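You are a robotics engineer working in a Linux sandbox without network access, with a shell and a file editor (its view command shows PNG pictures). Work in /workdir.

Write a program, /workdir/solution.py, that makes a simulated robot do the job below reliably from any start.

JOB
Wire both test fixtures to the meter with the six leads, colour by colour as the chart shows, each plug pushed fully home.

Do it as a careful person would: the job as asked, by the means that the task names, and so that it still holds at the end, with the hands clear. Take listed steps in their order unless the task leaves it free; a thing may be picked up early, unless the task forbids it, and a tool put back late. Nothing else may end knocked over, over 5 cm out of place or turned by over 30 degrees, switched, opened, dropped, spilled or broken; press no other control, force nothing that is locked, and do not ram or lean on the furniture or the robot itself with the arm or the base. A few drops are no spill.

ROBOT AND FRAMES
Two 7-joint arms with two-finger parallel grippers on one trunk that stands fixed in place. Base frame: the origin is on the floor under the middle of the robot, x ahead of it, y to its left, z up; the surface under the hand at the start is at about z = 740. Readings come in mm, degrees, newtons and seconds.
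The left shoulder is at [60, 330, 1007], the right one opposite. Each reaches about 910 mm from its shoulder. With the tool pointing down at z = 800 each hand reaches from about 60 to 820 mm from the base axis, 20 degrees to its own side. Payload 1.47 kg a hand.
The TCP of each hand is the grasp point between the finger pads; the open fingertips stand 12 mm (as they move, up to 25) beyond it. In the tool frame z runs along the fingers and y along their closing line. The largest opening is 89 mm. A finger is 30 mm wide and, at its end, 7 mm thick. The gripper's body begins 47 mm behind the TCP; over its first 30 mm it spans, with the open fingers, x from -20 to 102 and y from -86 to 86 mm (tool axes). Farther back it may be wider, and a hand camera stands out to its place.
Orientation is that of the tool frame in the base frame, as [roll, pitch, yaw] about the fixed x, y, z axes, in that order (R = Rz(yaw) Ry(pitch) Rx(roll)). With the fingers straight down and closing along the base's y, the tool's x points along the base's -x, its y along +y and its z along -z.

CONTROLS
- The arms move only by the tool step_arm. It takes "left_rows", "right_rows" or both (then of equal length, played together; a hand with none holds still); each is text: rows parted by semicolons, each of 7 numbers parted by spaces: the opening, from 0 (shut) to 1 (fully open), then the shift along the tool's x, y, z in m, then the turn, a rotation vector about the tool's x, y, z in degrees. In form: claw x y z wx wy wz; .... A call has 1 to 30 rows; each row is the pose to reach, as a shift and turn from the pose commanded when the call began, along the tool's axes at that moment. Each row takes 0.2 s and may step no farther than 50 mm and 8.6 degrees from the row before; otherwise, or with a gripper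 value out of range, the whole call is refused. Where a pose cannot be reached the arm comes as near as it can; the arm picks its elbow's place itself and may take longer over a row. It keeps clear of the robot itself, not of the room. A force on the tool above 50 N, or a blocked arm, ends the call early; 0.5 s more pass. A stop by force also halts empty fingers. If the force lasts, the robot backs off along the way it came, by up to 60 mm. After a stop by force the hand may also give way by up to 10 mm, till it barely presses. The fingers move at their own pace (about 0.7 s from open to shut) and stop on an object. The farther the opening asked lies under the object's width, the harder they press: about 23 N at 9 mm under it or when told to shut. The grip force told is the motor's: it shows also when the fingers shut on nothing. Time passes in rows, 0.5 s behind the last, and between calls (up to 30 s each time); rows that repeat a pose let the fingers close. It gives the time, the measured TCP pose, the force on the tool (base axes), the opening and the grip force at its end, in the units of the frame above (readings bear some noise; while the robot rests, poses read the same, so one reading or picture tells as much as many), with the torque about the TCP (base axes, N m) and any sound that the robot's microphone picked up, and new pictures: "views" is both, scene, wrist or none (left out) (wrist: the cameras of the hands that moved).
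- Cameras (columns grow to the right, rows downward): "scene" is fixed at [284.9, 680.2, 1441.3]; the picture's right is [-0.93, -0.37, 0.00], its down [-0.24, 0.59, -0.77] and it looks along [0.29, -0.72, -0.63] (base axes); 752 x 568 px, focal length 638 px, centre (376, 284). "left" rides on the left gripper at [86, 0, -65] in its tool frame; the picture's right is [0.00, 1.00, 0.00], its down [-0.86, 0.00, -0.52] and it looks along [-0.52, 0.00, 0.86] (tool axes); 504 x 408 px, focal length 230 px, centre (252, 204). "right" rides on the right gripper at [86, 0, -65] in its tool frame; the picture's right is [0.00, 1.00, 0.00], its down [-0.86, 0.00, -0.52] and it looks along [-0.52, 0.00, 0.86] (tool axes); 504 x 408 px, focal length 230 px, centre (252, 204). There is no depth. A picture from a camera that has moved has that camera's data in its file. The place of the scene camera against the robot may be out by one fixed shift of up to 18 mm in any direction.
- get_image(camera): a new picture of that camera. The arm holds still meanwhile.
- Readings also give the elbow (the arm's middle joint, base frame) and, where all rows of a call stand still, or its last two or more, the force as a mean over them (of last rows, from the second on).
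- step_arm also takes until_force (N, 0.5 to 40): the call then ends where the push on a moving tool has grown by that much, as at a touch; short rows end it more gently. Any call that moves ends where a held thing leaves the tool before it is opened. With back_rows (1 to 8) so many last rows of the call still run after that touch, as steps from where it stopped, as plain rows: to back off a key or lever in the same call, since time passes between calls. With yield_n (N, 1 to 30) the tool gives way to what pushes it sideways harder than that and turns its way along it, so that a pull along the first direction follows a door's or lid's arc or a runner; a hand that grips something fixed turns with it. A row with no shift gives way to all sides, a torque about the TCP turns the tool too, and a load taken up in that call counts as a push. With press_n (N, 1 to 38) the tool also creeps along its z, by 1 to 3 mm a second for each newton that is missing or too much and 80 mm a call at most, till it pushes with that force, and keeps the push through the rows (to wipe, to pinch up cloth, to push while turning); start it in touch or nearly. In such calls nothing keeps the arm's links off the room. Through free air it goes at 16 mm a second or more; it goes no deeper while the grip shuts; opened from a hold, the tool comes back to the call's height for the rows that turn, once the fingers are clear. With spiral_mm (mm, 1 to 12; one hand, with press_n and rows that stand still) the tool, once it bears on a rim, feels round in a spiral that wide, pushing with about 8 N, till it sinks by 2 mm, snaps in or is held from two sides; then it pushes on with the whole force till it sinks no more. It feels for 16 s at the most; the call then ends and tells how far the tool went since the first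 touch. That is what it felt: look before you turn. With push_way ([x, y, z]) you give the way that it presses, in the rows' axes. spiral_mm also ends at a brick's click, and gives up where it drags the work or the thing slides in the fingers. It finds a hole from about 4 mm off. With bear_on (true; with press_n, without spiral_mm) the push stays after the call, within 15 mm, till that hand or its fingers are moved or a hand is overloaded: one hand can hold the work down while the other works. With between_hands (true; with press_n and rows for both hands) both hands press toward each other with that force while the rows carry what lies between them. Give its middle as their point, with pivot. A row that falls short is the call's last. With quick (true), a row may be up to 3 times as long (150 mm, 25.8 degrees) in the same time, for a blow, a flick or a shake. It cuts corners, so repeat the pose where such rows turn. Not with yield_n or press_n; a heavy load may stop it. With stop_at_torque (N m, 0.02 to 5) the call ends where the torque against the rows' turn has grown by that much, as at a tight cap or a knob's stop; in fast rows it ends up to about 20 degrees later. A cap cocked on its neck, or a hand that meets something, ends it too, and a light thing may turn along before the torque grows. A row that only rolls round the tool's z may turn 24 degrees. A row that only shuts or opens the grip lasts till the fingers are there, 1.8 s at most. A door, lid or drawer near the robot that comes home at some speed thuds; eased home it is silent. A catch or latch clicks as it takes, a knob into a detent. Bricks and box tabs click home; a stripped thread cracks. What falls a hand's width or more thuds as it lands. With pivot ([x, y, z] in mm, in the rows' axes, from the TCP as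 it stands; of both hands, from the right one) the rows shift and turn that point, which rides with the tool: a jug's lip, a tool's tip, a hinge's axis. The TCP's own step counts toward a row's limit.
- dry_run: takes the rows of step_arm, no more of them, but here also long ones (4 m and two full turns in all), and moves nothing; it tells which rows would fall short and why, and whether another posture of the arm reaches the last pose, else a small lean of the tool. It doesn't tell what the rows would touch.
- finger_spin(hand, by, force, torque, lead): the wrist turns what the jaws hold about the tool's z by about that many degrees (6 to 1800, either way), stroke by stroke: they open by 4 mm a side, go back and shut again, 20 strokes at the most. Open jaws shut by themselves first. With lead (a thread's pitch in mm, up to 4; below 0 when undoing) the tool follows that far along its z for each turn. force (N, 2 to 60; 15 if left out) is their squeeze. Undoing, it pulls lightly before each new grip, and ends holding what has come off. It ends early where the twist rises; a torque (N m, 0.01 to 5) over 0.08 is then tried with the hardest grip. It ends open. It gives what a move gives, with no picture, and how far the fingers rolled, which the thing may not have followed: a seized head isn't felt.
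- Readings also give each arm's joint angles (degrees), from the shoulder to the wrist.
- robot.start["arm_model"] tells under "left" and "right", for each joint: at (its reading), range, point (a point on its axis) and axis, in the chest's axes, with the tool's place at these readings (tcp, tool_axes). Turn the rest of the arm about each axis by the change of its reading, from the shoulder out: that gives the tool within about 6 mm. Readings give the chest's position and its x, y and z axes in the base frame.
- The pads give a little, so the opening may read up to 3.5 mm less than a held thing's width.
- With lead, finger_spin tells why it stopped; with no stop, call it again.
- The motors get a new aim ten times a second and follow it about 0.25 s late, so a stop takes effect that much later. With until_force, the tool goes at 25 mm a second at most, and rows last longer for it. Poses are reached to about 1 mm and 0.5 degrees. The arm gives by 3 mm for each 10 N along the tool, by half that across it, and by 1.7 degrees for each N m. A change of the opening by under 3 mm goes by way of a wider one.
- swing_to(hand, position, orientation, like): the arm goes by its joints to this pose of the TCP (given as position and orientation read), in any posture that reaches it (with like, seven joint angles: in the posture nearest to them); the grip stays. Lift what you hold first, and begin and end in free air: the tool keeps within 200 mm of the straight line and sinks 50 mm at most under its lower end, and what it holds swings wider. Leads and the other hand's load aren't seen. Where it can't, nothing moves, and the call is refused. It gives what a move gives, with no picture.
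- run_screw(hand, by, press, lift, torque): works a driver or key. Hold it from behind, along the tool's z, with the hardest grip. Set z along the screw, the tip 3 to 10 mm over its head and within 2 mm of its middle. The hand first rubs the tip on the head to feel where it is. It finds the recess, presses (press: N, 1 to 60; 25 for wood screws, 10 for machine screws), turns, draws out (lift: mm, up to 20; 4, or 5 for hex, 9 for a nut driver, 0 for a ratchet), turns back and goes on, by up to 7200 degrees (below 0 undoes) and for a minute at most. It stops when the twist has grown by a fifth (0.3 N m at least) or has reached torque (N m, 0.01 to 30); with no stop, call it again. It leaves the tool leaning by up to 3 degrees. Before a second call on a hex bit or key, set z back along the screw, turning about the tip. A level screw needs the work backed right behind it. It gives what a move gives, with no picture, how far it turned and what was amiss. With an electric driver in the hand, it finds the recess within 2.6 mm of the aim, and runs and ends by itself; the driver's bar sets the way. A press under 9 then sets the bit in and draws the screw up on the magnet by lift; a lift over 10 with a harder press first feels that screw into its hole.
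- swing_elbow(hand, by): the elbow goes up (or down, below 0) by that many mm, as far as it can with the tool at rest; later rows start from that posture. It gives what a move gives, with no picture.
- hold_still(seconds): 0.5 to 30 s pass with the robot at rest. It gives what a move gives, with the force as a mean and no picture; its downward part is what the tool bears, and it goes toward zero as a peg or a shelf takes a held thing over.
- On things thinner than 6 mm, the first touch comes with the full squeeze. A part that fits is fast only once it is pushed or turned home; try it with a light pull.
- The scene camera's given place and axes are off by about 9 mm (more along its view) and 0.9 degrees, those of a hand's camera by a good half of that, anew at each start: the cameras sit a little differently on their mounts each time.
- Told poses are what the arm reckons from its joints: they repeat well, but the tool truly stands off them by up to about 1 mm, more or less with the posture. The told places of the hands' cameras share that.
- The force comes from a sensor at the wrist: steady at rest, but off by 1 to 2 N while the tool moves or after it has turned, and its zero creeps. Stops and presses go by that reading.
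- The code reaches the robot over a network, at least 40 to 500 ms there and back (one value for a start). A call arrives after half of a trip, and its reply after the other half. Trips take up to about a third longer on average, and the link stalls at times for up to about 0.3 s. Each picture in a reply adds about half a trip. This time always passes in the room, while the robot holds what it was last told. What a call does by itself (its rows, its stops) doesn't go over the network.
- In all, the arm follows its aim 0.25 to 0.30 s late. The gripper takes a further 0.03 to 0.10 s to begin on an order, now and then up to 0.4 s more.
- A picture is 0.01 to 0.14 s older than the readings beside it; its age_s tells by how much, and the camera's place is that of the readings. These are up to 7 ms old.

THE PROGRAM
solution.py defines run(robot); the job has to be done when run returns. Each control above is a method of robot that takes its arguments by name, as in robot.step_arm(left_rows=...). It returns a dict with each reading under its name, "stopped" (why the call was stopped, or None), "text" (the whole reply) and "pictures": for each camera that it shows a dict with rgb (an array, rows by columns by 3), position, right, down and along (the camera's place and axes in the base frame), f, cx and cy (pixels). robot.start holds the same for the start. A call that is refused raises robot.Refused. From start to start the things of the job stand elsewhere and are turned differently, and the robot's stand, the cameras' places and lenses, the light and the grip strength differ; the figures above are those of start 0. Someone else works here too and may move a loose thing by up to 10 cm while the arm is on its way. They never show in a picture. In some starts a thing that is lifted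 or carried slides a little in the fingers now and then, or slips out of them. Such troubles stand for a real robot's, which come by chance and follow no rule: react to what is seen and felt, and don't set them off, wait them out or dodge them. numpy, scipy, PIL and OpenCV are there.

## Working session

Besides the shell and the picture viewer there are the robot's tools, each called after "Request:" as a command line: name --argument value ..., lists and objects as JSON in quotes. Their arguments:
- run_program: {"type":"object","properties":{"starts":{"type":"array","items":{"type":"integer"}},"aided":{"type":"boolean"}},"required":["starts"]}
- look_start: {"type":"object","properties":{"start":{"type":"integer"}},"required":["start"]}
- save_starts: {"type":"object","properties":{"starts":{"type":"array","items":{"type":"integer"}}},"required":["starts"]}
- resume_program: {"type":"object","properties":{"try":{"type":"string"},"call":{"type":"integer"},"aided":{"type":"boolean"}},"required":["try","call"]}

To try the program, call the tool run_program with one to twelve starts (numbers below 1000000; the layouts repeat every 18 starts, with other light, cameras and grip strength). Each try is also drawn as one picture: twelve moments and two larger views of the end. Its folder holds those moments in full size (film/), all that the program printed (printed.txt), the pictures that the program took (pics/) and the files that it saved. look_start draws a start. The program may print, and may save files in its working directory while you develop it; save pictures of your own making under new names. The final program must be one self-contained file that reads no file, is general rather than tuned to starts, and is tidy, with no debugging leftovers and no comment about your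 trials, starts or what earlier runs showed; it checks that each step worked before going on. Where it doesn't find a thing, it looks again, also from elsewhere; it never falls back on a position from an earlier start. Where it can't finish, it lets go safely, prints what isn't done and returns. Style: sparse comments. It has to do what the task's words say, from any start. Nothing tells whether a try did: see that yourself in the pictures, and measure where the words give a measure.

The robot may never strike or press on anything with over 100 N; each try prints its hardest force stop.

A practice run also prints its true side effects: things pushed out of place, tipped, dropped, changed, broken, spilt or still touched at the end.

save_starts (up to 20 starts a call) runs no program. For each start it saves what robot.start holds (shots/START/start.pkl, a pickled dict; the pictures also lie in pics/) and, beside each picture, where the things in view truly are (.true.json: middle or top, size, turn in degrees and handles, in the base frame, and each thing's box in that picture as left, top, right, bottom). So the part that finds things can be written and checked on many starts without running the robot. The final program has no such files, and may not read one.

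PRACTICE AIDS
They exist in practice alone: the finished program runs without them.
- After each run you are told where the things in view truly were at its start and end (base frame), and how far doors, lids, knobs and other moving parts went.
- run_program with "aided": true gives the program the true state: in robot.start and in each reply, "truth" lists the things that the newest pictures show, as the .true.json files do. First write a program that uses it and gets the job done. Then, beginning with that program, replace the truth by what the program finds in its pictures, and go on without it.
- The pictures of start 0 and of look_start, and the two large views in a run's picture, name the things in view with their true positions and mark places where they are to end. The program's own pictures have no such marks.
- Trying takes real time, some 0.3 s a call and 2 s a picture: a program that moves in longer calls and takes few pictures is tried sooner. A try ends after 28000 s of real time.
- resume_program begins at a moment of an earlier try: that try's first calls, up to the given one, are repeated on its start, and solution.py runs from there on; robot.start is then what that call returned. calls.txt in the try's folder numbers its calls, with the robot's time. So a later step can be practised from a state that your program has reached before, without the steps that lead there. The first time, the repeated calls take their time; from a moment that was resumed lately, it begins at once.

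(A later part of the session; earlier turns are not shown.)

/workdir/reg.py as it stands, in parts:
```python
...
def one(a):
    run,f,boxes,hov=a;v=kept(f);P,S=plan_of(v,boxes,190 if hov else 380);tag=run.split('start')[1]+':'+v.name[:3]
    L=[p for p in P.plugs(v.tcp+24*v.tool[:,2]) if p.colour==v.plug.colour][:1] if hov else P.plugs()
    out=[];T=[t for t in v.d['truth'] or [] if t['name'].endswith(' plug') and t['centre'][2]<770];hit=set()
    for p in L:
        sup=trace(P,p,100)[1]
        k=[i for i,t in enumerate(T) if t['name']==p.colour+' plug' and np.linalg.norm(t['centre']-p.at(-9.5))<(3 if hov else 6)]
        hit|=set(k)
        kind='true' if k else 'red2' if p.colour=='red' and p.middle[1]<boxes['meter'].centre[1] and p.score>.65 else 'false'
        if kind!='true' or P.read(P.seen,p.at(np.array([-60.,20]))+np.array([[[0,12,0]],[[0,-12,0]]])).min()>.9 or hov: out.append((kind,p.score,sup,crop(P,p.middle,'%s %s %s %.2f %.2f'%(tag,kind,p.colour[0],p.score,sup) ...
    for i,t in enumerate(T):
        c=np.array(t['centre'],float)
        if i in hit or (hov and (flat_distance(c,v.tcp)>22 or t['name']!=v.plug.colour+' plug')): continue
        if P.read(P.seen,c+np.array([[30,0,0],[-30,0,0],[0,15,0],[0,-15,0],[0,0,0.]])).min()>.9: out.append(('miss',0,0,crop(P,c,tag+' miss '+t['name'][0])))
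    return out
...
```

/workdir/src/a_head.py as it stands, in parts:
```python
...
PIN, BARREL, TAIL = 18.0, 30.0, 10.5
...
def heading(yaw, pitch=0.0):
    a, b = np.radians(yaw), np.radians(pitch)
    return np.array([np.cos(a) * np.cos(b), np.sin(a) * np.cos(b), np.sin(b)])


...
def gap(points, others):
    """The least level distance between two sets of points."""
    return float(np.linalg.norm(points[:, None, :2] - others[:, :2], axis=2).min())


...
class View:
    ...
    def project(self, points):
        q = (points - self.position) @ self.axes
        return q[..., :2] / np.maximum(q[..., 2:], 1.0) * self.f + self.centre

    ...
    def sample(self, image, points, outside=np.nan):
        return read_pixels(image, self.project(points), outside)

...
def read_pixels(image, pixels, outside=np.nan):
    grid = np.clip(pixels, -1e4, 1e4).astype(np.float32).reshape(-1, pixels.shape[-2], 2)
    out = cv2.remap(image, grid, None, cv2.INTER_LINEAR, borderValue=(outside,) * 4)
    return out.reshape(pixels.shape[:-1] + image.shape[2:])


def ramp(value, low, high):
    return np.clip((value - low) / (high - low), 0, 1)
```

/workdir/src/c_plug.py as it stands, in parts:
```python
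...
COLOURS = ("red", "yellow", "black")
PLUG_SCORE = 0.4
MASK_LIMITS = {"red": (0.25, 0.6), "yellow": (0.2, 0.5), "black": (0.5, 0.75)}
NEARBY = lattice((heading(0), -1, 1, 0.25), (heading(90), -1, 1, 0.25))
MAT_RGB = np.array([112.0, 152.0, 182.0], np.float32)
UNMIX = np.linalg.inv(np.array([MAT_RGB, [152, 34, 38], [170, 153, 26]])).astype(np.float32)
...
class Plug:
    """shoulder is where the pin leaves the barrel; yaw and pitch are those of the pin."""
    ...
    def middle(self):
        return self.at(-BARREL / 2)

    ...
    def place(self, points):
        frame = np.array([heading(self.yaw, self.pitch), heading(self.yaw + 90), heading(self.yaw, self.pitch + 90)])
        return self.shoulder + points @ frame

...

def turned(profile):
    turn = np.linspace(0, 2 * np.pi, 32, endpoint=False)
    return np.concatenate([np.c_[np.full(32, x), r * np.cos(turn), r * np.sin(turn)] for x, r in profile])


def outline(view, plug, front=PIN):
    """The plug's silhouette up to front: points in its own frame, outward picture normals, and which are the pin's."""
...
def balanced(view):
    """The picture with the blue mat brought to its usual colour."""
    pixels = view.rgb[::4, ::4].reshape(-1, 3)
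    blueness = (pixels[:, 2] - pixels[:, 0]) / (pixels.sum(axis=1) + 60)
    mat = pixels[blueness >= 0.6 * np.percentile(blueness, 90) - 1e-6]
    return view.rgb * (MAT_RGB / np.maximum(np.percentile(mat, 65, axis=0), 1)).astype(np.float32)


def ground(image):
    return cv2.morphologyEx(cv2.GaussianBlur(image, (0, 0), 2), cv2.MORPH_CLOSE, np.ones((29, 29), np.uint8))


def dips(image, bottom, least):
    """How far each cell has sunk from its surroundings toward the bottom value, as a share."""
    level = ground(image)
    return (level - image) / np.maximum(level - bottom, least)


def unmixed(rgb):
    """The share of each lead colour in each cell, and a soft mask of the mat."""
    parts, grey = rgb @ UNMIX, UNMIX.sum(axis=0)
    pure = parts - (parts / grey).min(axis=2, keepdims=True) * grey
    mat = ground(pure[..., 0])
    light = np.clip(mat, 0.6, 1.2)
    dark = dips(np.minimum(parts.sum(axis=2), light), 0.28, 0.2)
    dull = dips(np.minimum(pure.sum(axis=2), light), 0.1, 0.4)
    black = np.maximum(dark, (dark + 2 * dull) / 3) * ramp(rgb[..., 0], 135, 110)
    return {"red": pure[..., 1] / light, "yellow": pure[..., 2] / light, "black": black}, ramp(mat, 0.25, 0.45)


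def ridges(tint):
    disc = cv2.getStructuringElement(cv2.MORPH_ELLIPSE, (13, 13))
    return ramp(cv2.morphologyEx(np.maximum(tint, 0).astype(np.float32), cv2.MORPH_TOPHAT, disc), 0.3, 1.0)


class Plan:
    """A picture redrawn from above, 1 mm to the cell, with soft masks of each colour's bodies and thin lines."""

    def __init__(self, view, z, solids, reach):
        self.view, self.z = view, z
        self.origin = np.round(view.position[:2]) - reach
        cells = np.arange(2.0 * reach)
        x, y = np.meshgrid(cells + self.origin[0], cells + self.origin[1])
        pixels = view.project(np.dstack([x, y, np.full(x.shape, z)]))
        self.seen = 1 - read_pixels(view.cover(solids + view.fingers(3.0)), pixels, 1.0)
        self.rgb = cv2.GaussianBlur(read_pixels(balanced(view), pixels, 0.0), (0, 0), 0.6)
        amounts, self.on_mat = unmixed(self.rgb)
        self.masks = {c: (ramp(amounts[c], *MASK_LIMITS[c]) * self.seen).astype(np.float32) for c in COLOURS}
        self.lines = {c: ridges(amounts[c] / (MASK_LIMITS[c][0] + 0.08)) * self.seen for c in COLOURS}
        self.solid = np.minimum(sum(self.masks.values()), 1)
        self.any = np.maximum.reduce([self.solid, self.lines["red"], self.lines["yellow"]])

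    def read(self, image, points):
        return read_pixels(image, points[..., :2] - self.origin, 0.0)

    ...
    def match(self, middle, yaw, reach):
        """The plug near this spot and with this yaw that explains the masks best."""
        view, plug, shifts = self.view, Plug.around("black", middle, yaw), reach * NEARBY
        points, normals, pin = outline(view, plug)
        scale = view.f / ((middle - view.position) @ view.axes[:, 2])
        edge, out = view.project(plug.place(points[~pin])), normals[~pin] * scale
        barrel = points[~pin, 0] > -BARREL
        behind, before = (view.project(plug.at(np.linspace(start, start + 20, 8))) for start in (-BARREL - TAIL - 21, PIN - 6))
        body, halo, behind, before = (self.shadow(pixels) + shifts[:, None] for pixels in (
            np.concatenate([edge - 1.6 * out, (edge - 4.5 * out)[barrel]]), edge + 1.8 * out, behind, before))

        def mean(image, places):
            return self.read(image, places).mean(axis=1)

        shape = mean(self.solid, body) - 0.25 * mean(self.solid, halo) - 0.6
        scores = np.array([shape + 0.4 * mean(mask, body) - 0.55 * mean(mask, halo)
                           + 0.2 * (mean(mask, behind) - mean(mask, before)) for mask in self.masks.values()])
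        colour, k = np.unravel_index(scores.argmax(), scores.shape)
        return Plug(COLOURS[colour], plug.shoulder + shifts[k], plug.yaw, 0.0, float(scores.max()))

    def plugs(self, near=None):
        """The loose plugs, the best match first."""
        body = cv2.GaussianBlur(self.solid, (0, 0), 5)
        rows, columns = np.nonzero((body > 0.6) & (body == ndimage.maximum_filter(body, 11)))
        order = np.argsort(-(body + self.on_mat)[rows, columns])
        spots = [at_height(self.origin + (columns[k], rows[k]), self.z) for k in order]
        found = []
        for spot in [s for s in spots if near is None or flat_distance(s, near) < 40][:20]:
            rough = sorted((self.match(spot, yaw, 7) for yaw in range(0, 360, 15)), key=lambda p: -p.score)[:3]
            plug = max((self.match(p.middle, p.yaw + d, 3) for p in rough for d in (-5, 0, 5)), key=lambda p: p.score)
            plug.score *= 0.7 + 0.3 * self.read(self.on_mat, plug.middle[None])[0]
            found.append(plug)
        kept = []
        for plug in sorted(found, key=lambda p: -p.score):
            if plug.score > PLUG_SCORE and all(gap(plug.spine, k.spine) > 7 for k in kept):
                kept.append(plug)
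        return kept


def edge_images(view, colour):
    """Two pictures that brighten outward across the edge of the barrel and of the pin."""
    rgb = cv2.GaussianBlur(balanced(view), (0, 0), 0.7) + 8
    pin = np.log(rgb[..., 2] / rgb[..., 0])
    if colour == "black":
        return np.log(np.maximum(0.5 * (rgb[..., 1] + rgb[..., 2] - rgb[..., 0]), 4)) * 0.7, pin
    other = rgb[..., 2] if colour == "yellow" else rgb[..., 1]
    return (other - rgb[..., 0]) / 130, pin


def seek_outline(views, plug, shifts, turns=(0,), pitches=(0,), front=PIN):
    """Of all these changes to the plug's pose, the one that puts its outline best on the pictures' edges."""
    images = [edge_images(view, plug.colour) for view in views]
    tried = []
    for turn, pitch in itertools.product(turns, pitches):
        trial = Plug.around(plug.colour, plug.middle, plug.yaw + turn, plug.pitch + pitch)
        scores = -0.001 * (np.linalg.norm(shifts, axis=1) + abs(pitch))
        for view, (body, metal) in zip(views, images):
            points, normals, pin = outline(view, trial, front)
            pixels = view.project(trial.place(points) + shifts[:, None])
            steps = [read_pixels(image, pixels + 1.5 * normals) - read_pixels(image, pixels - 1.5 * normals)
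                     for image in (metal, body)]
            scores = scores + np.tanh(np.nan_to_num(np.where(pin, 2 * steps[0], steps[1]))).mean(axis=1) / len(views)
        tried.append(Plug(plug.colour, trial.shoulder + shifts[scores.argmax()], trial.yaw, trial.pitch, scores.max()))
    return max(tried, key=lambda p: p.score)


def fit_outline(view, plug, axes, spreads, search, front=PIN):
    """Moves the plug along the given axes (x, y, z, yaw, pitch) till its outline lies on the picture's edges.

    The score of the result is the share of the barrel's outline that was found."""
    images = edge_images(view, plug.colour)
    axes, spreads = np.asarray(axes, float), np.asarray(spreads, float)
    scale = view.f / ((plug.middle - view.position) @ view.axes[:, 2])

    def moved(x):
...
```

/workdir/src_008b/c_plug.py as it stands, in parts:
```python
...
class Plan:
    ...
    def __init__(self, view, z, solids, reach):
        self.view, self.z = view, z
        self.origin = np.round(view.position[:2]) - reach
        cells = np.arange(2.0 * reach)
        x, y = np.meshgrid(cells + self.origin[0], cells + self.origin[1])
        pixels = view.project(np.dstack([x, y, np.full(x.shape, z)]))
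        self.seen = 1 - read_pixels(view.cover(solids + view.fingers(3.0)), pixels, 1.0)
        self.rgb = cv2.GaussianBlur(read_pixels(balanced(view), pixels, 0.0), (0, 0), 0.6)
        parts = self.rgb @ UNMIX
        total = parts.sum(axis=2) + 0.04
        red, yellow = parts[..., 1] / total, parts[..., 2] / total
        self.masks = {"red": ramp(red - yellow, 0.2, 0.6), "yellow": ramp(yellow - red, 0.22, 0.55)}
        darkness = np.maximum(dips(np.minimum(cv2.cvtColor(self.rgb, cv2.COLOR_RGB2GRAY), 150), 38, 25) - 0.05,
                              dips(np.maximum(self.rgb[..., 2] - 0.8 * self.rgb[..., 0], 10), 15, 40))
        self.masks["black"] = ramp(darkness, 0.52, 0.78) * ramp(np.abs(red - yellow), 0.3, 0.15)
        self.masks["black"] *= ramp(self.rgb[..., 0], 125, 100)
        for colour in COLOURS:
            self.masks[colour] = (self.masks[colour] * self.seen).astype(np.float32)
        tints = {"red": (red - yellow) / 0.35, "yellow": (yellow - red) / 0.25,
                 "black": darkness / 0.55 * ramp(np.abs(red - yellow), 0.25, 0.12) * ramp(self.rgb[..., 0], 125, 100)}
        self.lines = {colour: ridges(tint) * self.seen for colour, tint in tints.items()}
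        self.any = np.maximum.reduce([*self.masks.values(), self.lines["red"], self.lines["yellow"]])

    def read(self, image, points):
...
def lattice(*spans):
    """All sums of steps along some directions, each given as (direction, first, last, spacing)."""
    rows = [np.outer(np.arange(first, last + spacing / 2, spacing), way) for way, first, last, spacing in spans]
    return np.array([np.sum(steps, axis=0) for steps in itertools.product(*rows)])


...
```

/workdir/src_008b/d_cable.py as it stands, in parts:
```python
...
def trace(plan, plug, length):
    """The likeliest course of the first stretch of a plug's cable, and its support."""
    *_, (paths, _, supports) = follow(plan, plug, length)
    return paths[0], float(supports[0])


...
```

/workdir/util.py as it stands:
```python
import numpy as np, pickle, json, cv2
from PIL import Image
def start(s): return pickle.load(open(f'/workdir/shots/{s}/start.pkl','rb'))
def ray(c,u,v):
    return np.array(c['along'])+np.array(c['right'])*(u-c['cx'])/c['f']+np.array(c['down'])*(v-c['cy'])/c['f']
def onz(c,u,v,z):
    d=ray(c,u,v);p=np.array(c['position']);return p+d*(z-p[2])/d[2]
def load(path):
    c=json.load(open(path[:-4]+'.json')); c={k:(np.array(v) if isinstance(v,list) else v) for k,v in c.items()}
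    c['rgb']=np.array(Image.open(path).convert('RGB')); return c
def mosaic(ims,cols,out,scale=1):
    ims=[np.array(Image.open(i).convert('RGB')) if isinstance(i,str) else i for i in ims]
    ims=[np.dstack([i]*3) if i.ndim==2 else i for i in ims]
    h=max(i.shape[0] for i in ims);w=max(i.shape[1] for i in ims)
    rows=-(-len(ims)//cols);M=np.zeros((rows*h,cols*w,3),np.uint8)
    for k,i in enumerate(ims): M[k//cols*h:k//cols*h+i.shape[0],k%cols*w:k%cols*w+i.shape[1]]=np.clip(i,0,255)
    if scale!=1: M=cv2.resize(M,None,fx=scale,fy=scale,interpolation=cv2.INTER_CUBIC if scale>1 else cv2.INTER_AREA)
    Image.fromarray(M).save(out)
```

View /workdir/tmp/a.png

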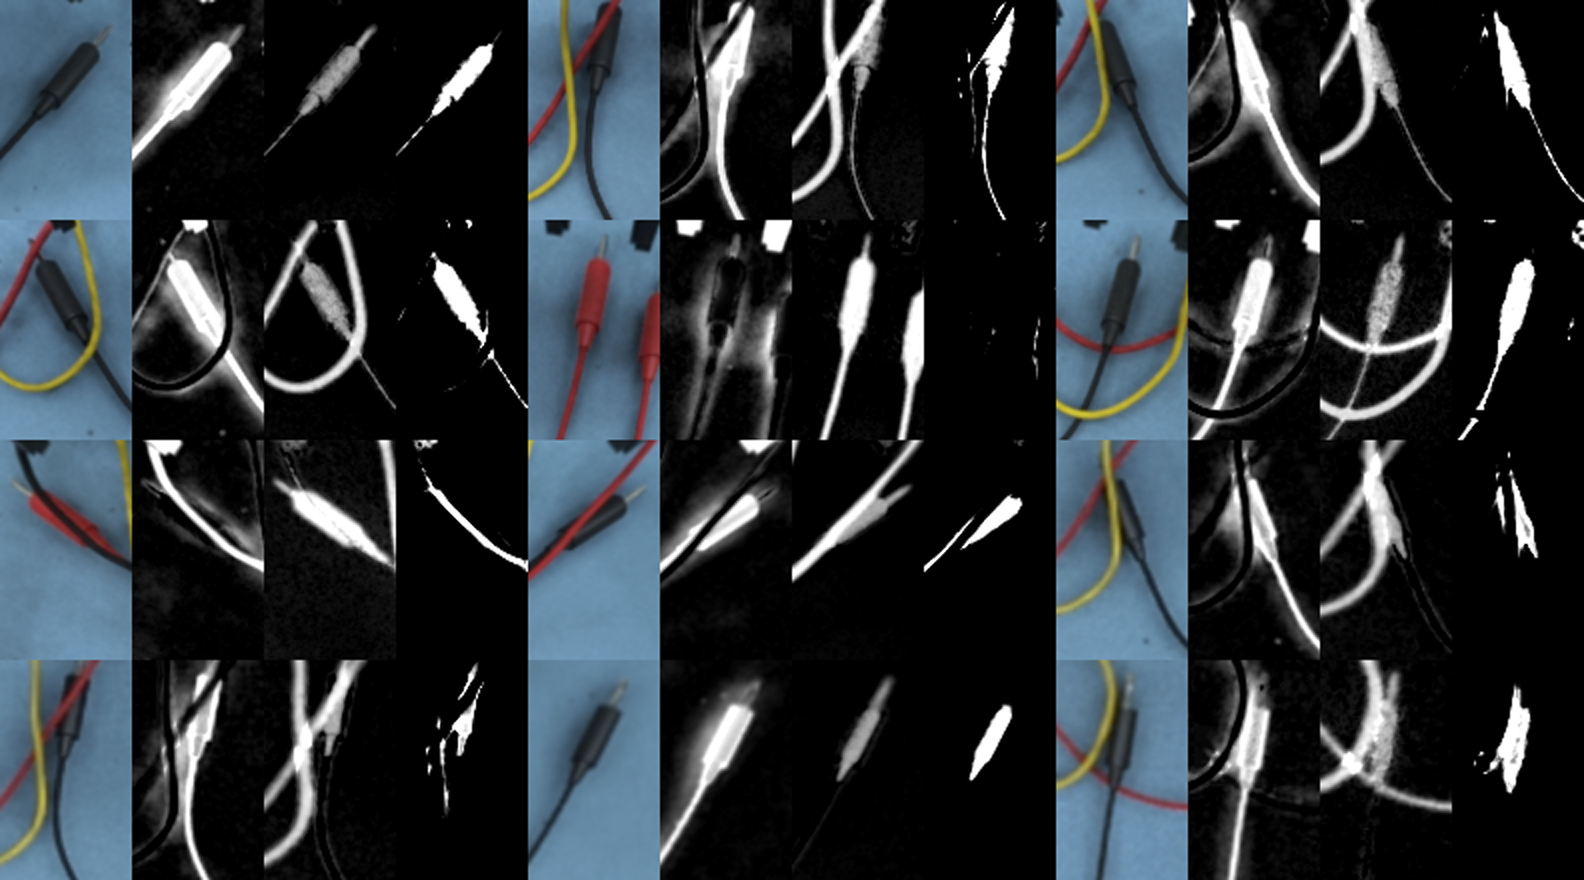

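```bash
cd /workdir && python3 - <<'EOF'
s=open('src/c_plug.py').read()
a=s.index("def unmixed(");b=s.index("def ridges(")
s=s[:a]+s[b:]
a=s.index("        amounts, self.on_mat = unmixed");b=s.index("    def read(self, image, points):")
s=s[:a]+'''        masks, lines, self.on_mat = unmixed(self.rgb)
        self.masks, self.lines = ({colour: (image * self.seen).astype(np.float32) for colour, image in zip(COLOURS, images)}
                                  for images in (masks, lines))
        self.solid = np.minimum(sum(self.masks.values()), 1)
        self.any = np.maximum.reduce([self.solid, *self.lines.values()])

'''+s[b:]
s=s.replace('''class Plan:''','''def unmixed(rgb):
    """Soft masks of each lead colour's bodies, of its thin lines, and of the mat."""
    parts, grey = rgb @ UNMIX, UNMIX.sum(axis=0)
    total = parts.sum(axis=2)
    blue, red, yellow = np.moveaxis(parts - (parts / grey).min(axis=2, keepdims=True) * grey, 2, 0)
    mat = ground(blue)
    light = np.clip(mat, 0.6, 1.2)
    dark, dull = dips(np.minimum(total, light), 0.28, 0.2), dips(np.minimum(blue + red + yellow, light), 0.1, 0.4)
    black = np.maximum(dark, (dark + 2 * dull) / 3) * ramp(rgb[..., 0], 135, 110)
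    no_shadow = np.maximum(ramp(blue / (total + 0.02), 0.88, 0.66), ramp(black, 0.85, 1.0))
    masks = ramp(red / light, 0.25, 0.6), ramp(yellow / light, 0.2, 0.5), ramp(black, 0.5, 0.75) * no_shadow
    lines = ridges(red / light / 0.33), ridges(yellow / light / 0.28), ridges(black / 0.55) * ramp(black, 0.3, 0.55)
    return masks, lines, ramp(mat, 0.25, 0.45)


class Plan:''')
s=s.replace('MASK_LIMITS = {"red": (0.25, 0.6), "yellow": (0.2, 0.5), "black": (0.5, 0.75)}\n','')
a=s.index("        scores = np.array([shape");b=s.index("        colour, k = np.unravel")
s=s[:a]+'''        scores = np.array([shape + 0.4 * mean(self.masks[c], body) - 0.55 * mean(self.masks[c], halo)
                           + 0.2 * (mean(self.lines[c], behind) - mean(self.lines[c], before)) for c in COLOURS])
'''+s[b:]
s=s.replace("for start in (-BARREL - TAIL - 21, PIN - 6))","for start in (-BARREL - TAIL - 22, PIN))")
open('src/c_plug.py','w').write(s)
r=open('reg.py').read()
r=r.replace("        sup=trace(P,p,100)[1]\n","        sup=trace(P,p,100)[1]\n        if hov: sc=p.score;p=fit_outline(v,p,np.eye(5)[[0,1,3]],[3,3,8],2.0);p.score=sc\n").replace("(3 if hov else 6)","(4 if hov else 6)")
open('reg.py','w').write(r)
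EOF
python3 reg.py '00[78]*' over; cp tmp/a.png tmp/b.png;  python3 reg.py '00[78]*' hover; python3 -c "
from util import *
a,b=[np.array(Image.open(f)) for f in ('tmp/b.png','tmp/a.png')];Image.fromarray(np.vstack([a,b])).save('tmp/a.png')"
```

```text
252 true: score [50.5 54.5 55.7 61.7 83.6] support [68.5 77.9 88.4 93.9]
3 false [65. 63. 41.] 2 missed
61 true: score [71.2 73.2 74.4 76.1 95.6] support [70.4 78.1 82.9 87.6]
2 false [78. 63.] 3 missed
```

View /workdir/tmp/a.png

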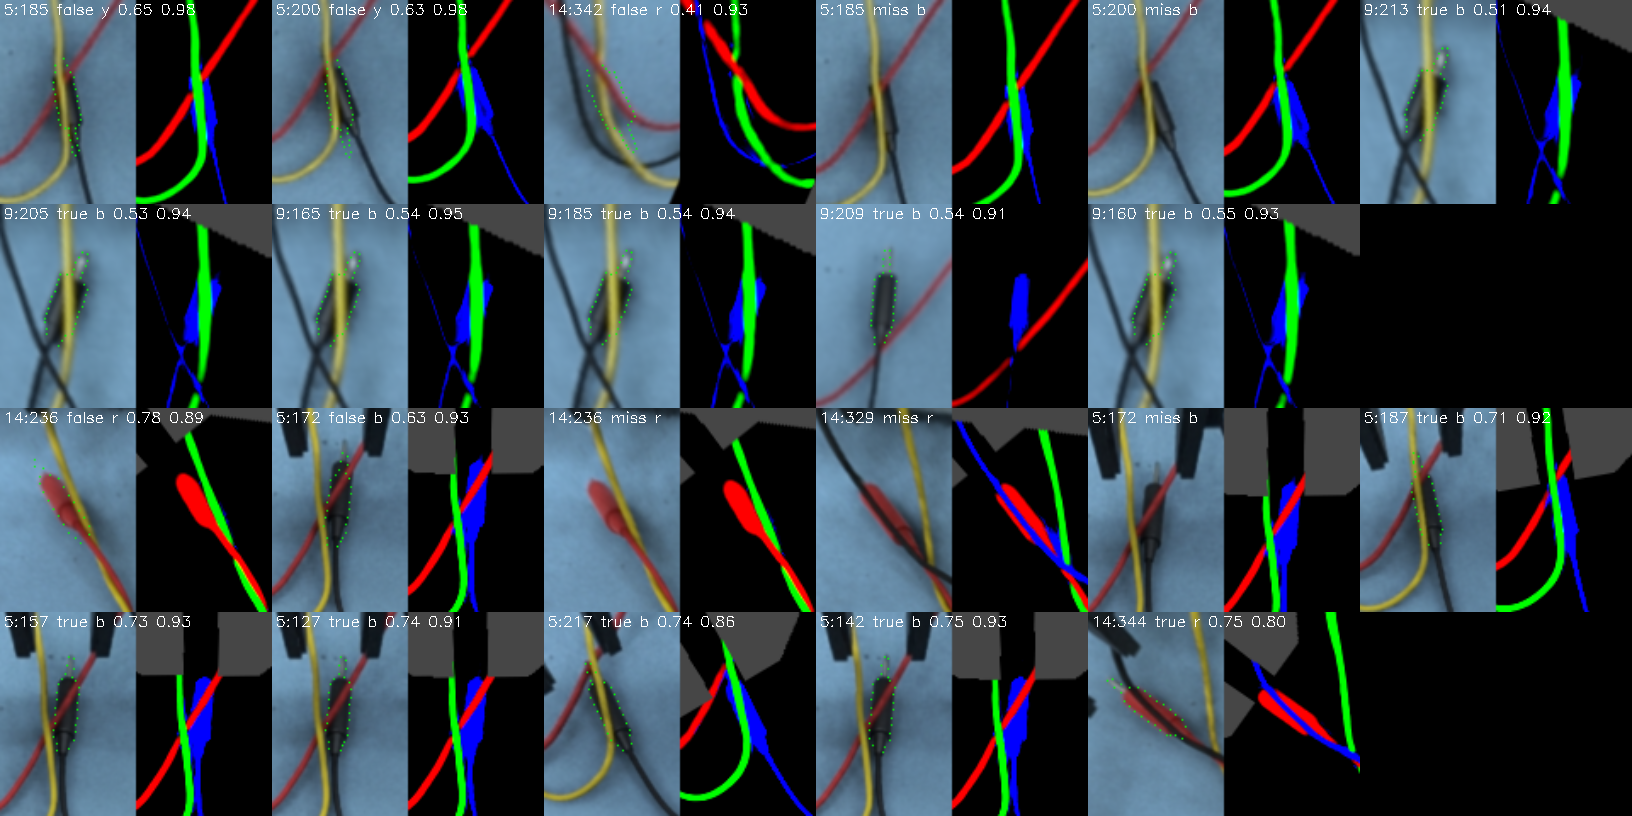

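```bash
cd /workdir && grep -hE 'panels|  fit' runs/00[678]*/log.txt | sed -E 's/\[\(.*\)\]//' | cut -c1-110 | awk 'NR%3!=2' | paste - - | head -30; grep -h 'touch at' runs/008*/log.txt | awk '{printf "%s/%s ",$5,$7}'; echo; grep -h ' grip ' runs/008*/log.txt | sed -E 's/.*score ([0-9.]+).*/\1/' | tr '\n' ' '; echo; grep -h 'slide' runs/008*/log.txt | sed -E 's/.*score ([0-9.]+).*/\1/' | tr '\n' ' '; echo; grep -hE 'probe|push' runs/008_start9/log.txt | head -8
```

```text
[9 9] panels Box(name='meter', centre=([629. , -30. , 781.7]), yaw=0.0) 0.9088798 Box(name='B', centre=([ 636.	[17 18]   fit [6, 3, 5, 3, 6, 1, 6, 3, 0, 3, 1, 3] [-1.4 -0.6  3.6  0.4 -0.1  0. ]  0.14
[22 29] panels Box(name='meter', centre=([623.2, -33.2, 781.7]), yaw=-4.0) 0.91120625 Box(name='A', centre=([6	[30 38]   fit [6, 3, 5, 3, 6, 1, 6, 2, 1, 3, 2, 3] [-5.6 -0.6 -1.2  0.   0.1 -0.2]  0.17
[5 9] panels 0.94 0.63	[13 18]   fit [6, 3, 5, 3, 6, 1, 6, 3, 1, 3, 2, 3] [  2.   -5.2 -10.5   0.2  -0.2   0.4]  0.11
[18 28] panels 0.94 0.62	[26 37]   fit [6, 3, 5, 3, 6, 1, 6, 3, 1, 3, 2, 3] [-1.7 -3.7  2.8 -0.4  0.5  0.1]  0.10
[5 8] panels 0.93 0.62	[13 19]   fit [6, 3, 5, 3, 6, 1, 6, 2, 1, 3, 1, 3] [-4.3 -2.7 -1.1  0.4 -0.1 -0.4]  0.21
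[18 29] panels 0.91 0.63	[26 39]   fit [6, 3, 5, 3, 6, 2, 6, 3, 2, 3, 3, 3] [-2.2 -0.7 -4.  -0.1 -0.4 -0.5]  0.19
[5 8] panels 0.91 0.61	[13 16]   fit [6, 3, 5, 3, 6, 1, 6, 2, 1, 3, 2, 3] [-5.2 -0.1 -1.   0.1  0.2 -0.2]  0.14
[18 25] panels 0.91 0.65	[26 33]   fit [6, 3, 5, 3, 6, 1, 6, 3, 0, 3, 1, 3] [-1.8 -1.2  4.2  0.5 -0.1  0.1]  0.17
1.3/12.8 1.4/12.8 1.0/3.1 1.4/12.8 1.4/12.8 1.2/12.4 4.7/12.4 1.3/12.8 1.7/12.8 1.7/12.8 1.7/1.9 1.4/4.0 1.6/12.4 3.5/0.0 1.7/12.8 5.0/4.0 3.9/4.0 5.1/12.0 4.9/12.8 1.2/12.8 1.1/12.8 1.0/12.8 1.3/12.8 1.1/12.8 4.2/0.0 4.3/0.0 4.1/0.0 4.4/0.0 1.1/2.5 1.0/2.8 4.4/2.5 0.9/2.0 4.3/2.0 1.2/12.8 2.5/12.8 2.5/12.8 2.7/12.8 2.6/13.2 2.4/12.8 2.1/12.8 2.3/12.8 0.7/12.9 0.5/12.9 0.7/12.9 3.7/2.8 1.0/12.9 0.9/12.9 4.0/12.9 1.1/2.8 2.2/2.8 4.0/0.0 4.2/1.7 4.2/12.9 0.9/12.9 1.0/12.9 0.5/12.9 0.7/12.9 0.6/12.9 0.6/12.9 0.5/12.9 0.4/12.9 
0.79 0.83 0.57 0.89 0.69 0.81 0.91 0.78 0.87 0.85 0.76 0.73 0.82 0.83 0.85 0.71 0.83 0.81 0.89 0.89 0.82 0.76 0.82 0.87 0.87 0.85 0.89 0.83 0.93 0.96 0.86 0.82 0.86 0.78 0.78 
0.96 1.00 0.98 0.96 0.83 0.81 0.93 0.82 0.95 0.87 0.85 0.78 0.96 0.89 0.76 0.93 0.94 0.81 0.95 0.89 0.85 0.88 0.75 0.76 0.96 1.00 0.81 0.85 0.91 0.84 0.89 0.69 0.94 1.00 0.84 0.84 0.91 0.91 1.00 
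[39 52]     probe [ 2.5  0.2 -0.3] [-0.6  0.1  1.2] tilt 6 [-0.6  0.1  0. ]
[43 57]     probe [ 9.  -0.8 -0.4] [-2.4 -0.2  0.2] tilt 7 [-0.8  0.   0. ]
[44 60]     push [18.6 -1.3 -0.7] [-1.2 -0.1 -0.6] snap
[59 82]     probe [9.3 0.  0.3] [-2.2 -0.5  2.5] tilt 6 [-1.   0.1  0. ]
[60 84]     push [18.2 -0.3  0.2] [-0.3  0.1  0.6] snap
[75 105]     probe [ 4.6 -0.4  0.1] [ 0.   0.4 -0.1] tilt 6 [-1.   0.2  0. ]
[79 110]     probe [ 0.6  0.  -0.6] [-0.3  0.3  0.5] tilt 9 [-0.8  0.2  0. ]
[83 115]     probe [ 8.7 -0.7  0.4] [-3.   1.2 -1.1] tilt 9 [-1.   0.4  0. ]
```

```bash
cd /workdir && python3 - <<'EOF'
s=open('src/c_plug.py').read()
s=s.replace("def unmixed(rgb):","def unmixed(rgb, close):")
s=s.replace("ramp(black, 0.85, 1.0))\n","ramp(black, 0.85, 1.0)) if close else 1.0\n")
s=s.replace("unmixed(self.rgb)","unmixed(self.rgb, view.position[2] - z < 200)")
s=s.replace('''"""The plug near this spot and with this yaw that explains the masks best."""''','''"""Of each colour, the plug near this spot and with this yaw that explains the masks best."""''')
a=s.index("        scores = np.array([shape");b=s.index("    def plugs(")
s=s[:a]+'''        for colour in COLOURS:
            mask, line = self.masks[colour], self.lines[colour]
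            scores = shape + 0.4 * mean(mask, body) - 0.55 * mean(mask, halo) + 0.2 * (mean(line, behind) - mean(line, before))
            trust = 0.7 + 0.3 * self.read(self.on_mat, middle[None])[0]
            yield Plug(colour, plug.shoulder + shifts[scores.argmax()], plug.yaw, 0.0, float(scores.max() * trust))

'''+s[b:]
a=s.index("            rough = sorted((self.match");b=s.index("def edge_images(")
s=s[:a]+'''            rough = best_first(plug for yaw in range(0, 360, 15) for plug in self.match(spot, yaw, 7))[:4]
            found += [plug for p in rough if p.score > 0.2 for d in (-5, 0, 5) for plug in self.match(p.middle, p.yaw + d, 3)]
        kept = []
        for plug in best_first(p for p in found if p.score > PLUG_SCORE):
            rivals = [k for k in kept if gap(plug.spine, k.spine) < 7]
            if all(k.colour != plug.colour and k.score < plug.score + 0.12 for k in rivals):
                kept.append(plug)
        return kept


'''+s[b:]
s=s.replace('''def turned(profile):''','''def best_first(plugs):
    return sorted(plugs, key=lambda plug: -plug.score)


def turned(profile):''')
s=s.replace("    return max(tried, key=lambda p: p.score)","    return best_first(tried)[0]")
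# simpler seek: shifts only, one view
a=s.index("def seek_outline(");b=s.index("def fit_outline(")
s=s[:a]+'''def seek_outline(view, plug, shifts, front=PIN):
    """The plug after the shift that puts its outline best on the picture's edges."""
    points, normals, pin = outline(view, plug, front)
    pixels = view.project(plug.place(points) + shifts[:, None])
    body, metal = (read_pixels(image, pixels + 1.5 * normals) - read_pixels(image, pixels - 1.5 * normals)
                   for image in edge_images(view, plug.colour))
    scores = np.tanh(np.nan_to_num(np.where(pin, 2 * metal, body))).mean(axis=1) - 0.001 * np.linalg.norm(shifts, axis=1)
    return Plug(plug.colour, plug.shoulder + shifts[scores.argmax()], plug.yaw, plug.pitch, float(scores.max()))


def colour_of(view, plug):
    patch = plug.place(lattice((heading(0), 2 - BARREL, -4, 2), (heading(90), -4, 4, 1)))
    _, red, yellow = np.median(view.sample(balanced(view), patch, 0.0), axis=0) @ UNMIX
    return "black" if abs(red - yellow) < 0.2 else "red" if red > yellow else "yellow"


'''+s[b:]
open('src/c_plug.py','w').write(s)
EOF
cat > t2.py <<'EOF'
from reg import *
out={c:[] for c in COLOURS}
for f in sorted(glob.glob('runs/00[78]*/v*_grip.pkl')):
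    v=kept(f);p=v.plug;a=heading(p.yaw);r=[]
    for off in (-10,0,10):
        q=seek_outline(v,Plug(p.colour,p.shoulder+off*a,p.yaw),lattice((a,-16,16,.5),(heading(p.yaw+90),-1.5,1.5,.5)))
        r.append((q.shoulder-p.shoulder)@a)
    prof=[seek_outline(v,p,lattice((a,d,d,.5),(heading(p.yaw+90),-1.5,1.5,.5))).score for d in np.r_[-16:-3:1.,4:17:1.]]
    patch = p.place(lattice((heading(0), 2 - BARREL, -4, 2), (heading(90), -4, 4, 1)))
    _, red, yellow = np.median(v.sample(balanced(v), patch, 0.0), axis=0) @ UNMIX
    out[p.colour].append([*r,q.score*10,(q.score-max(prof))*10,(red-yellow)*10])
for c in out: print(c,len(out[c]),np.min(out[c],0),np.max(out[c],0))
EOF
python3 t2.py
```

```text
red 15 [-1.  -0.5 -0.5  2.   0.2  2.6] [0.5 0.5 0.5 2.9 0.6 4.3]
yellow 15 [-1.  -1.  -1.   2.6  0.4 -4.8] [ 0.5  0.5  0.5  3.3  0.7 -2.5]
black 15 [-0.5 -0.5 -0.5  1.   0.  -0.3] [ 6.   9.5 15.5  4.4  1.1  0.1]
```

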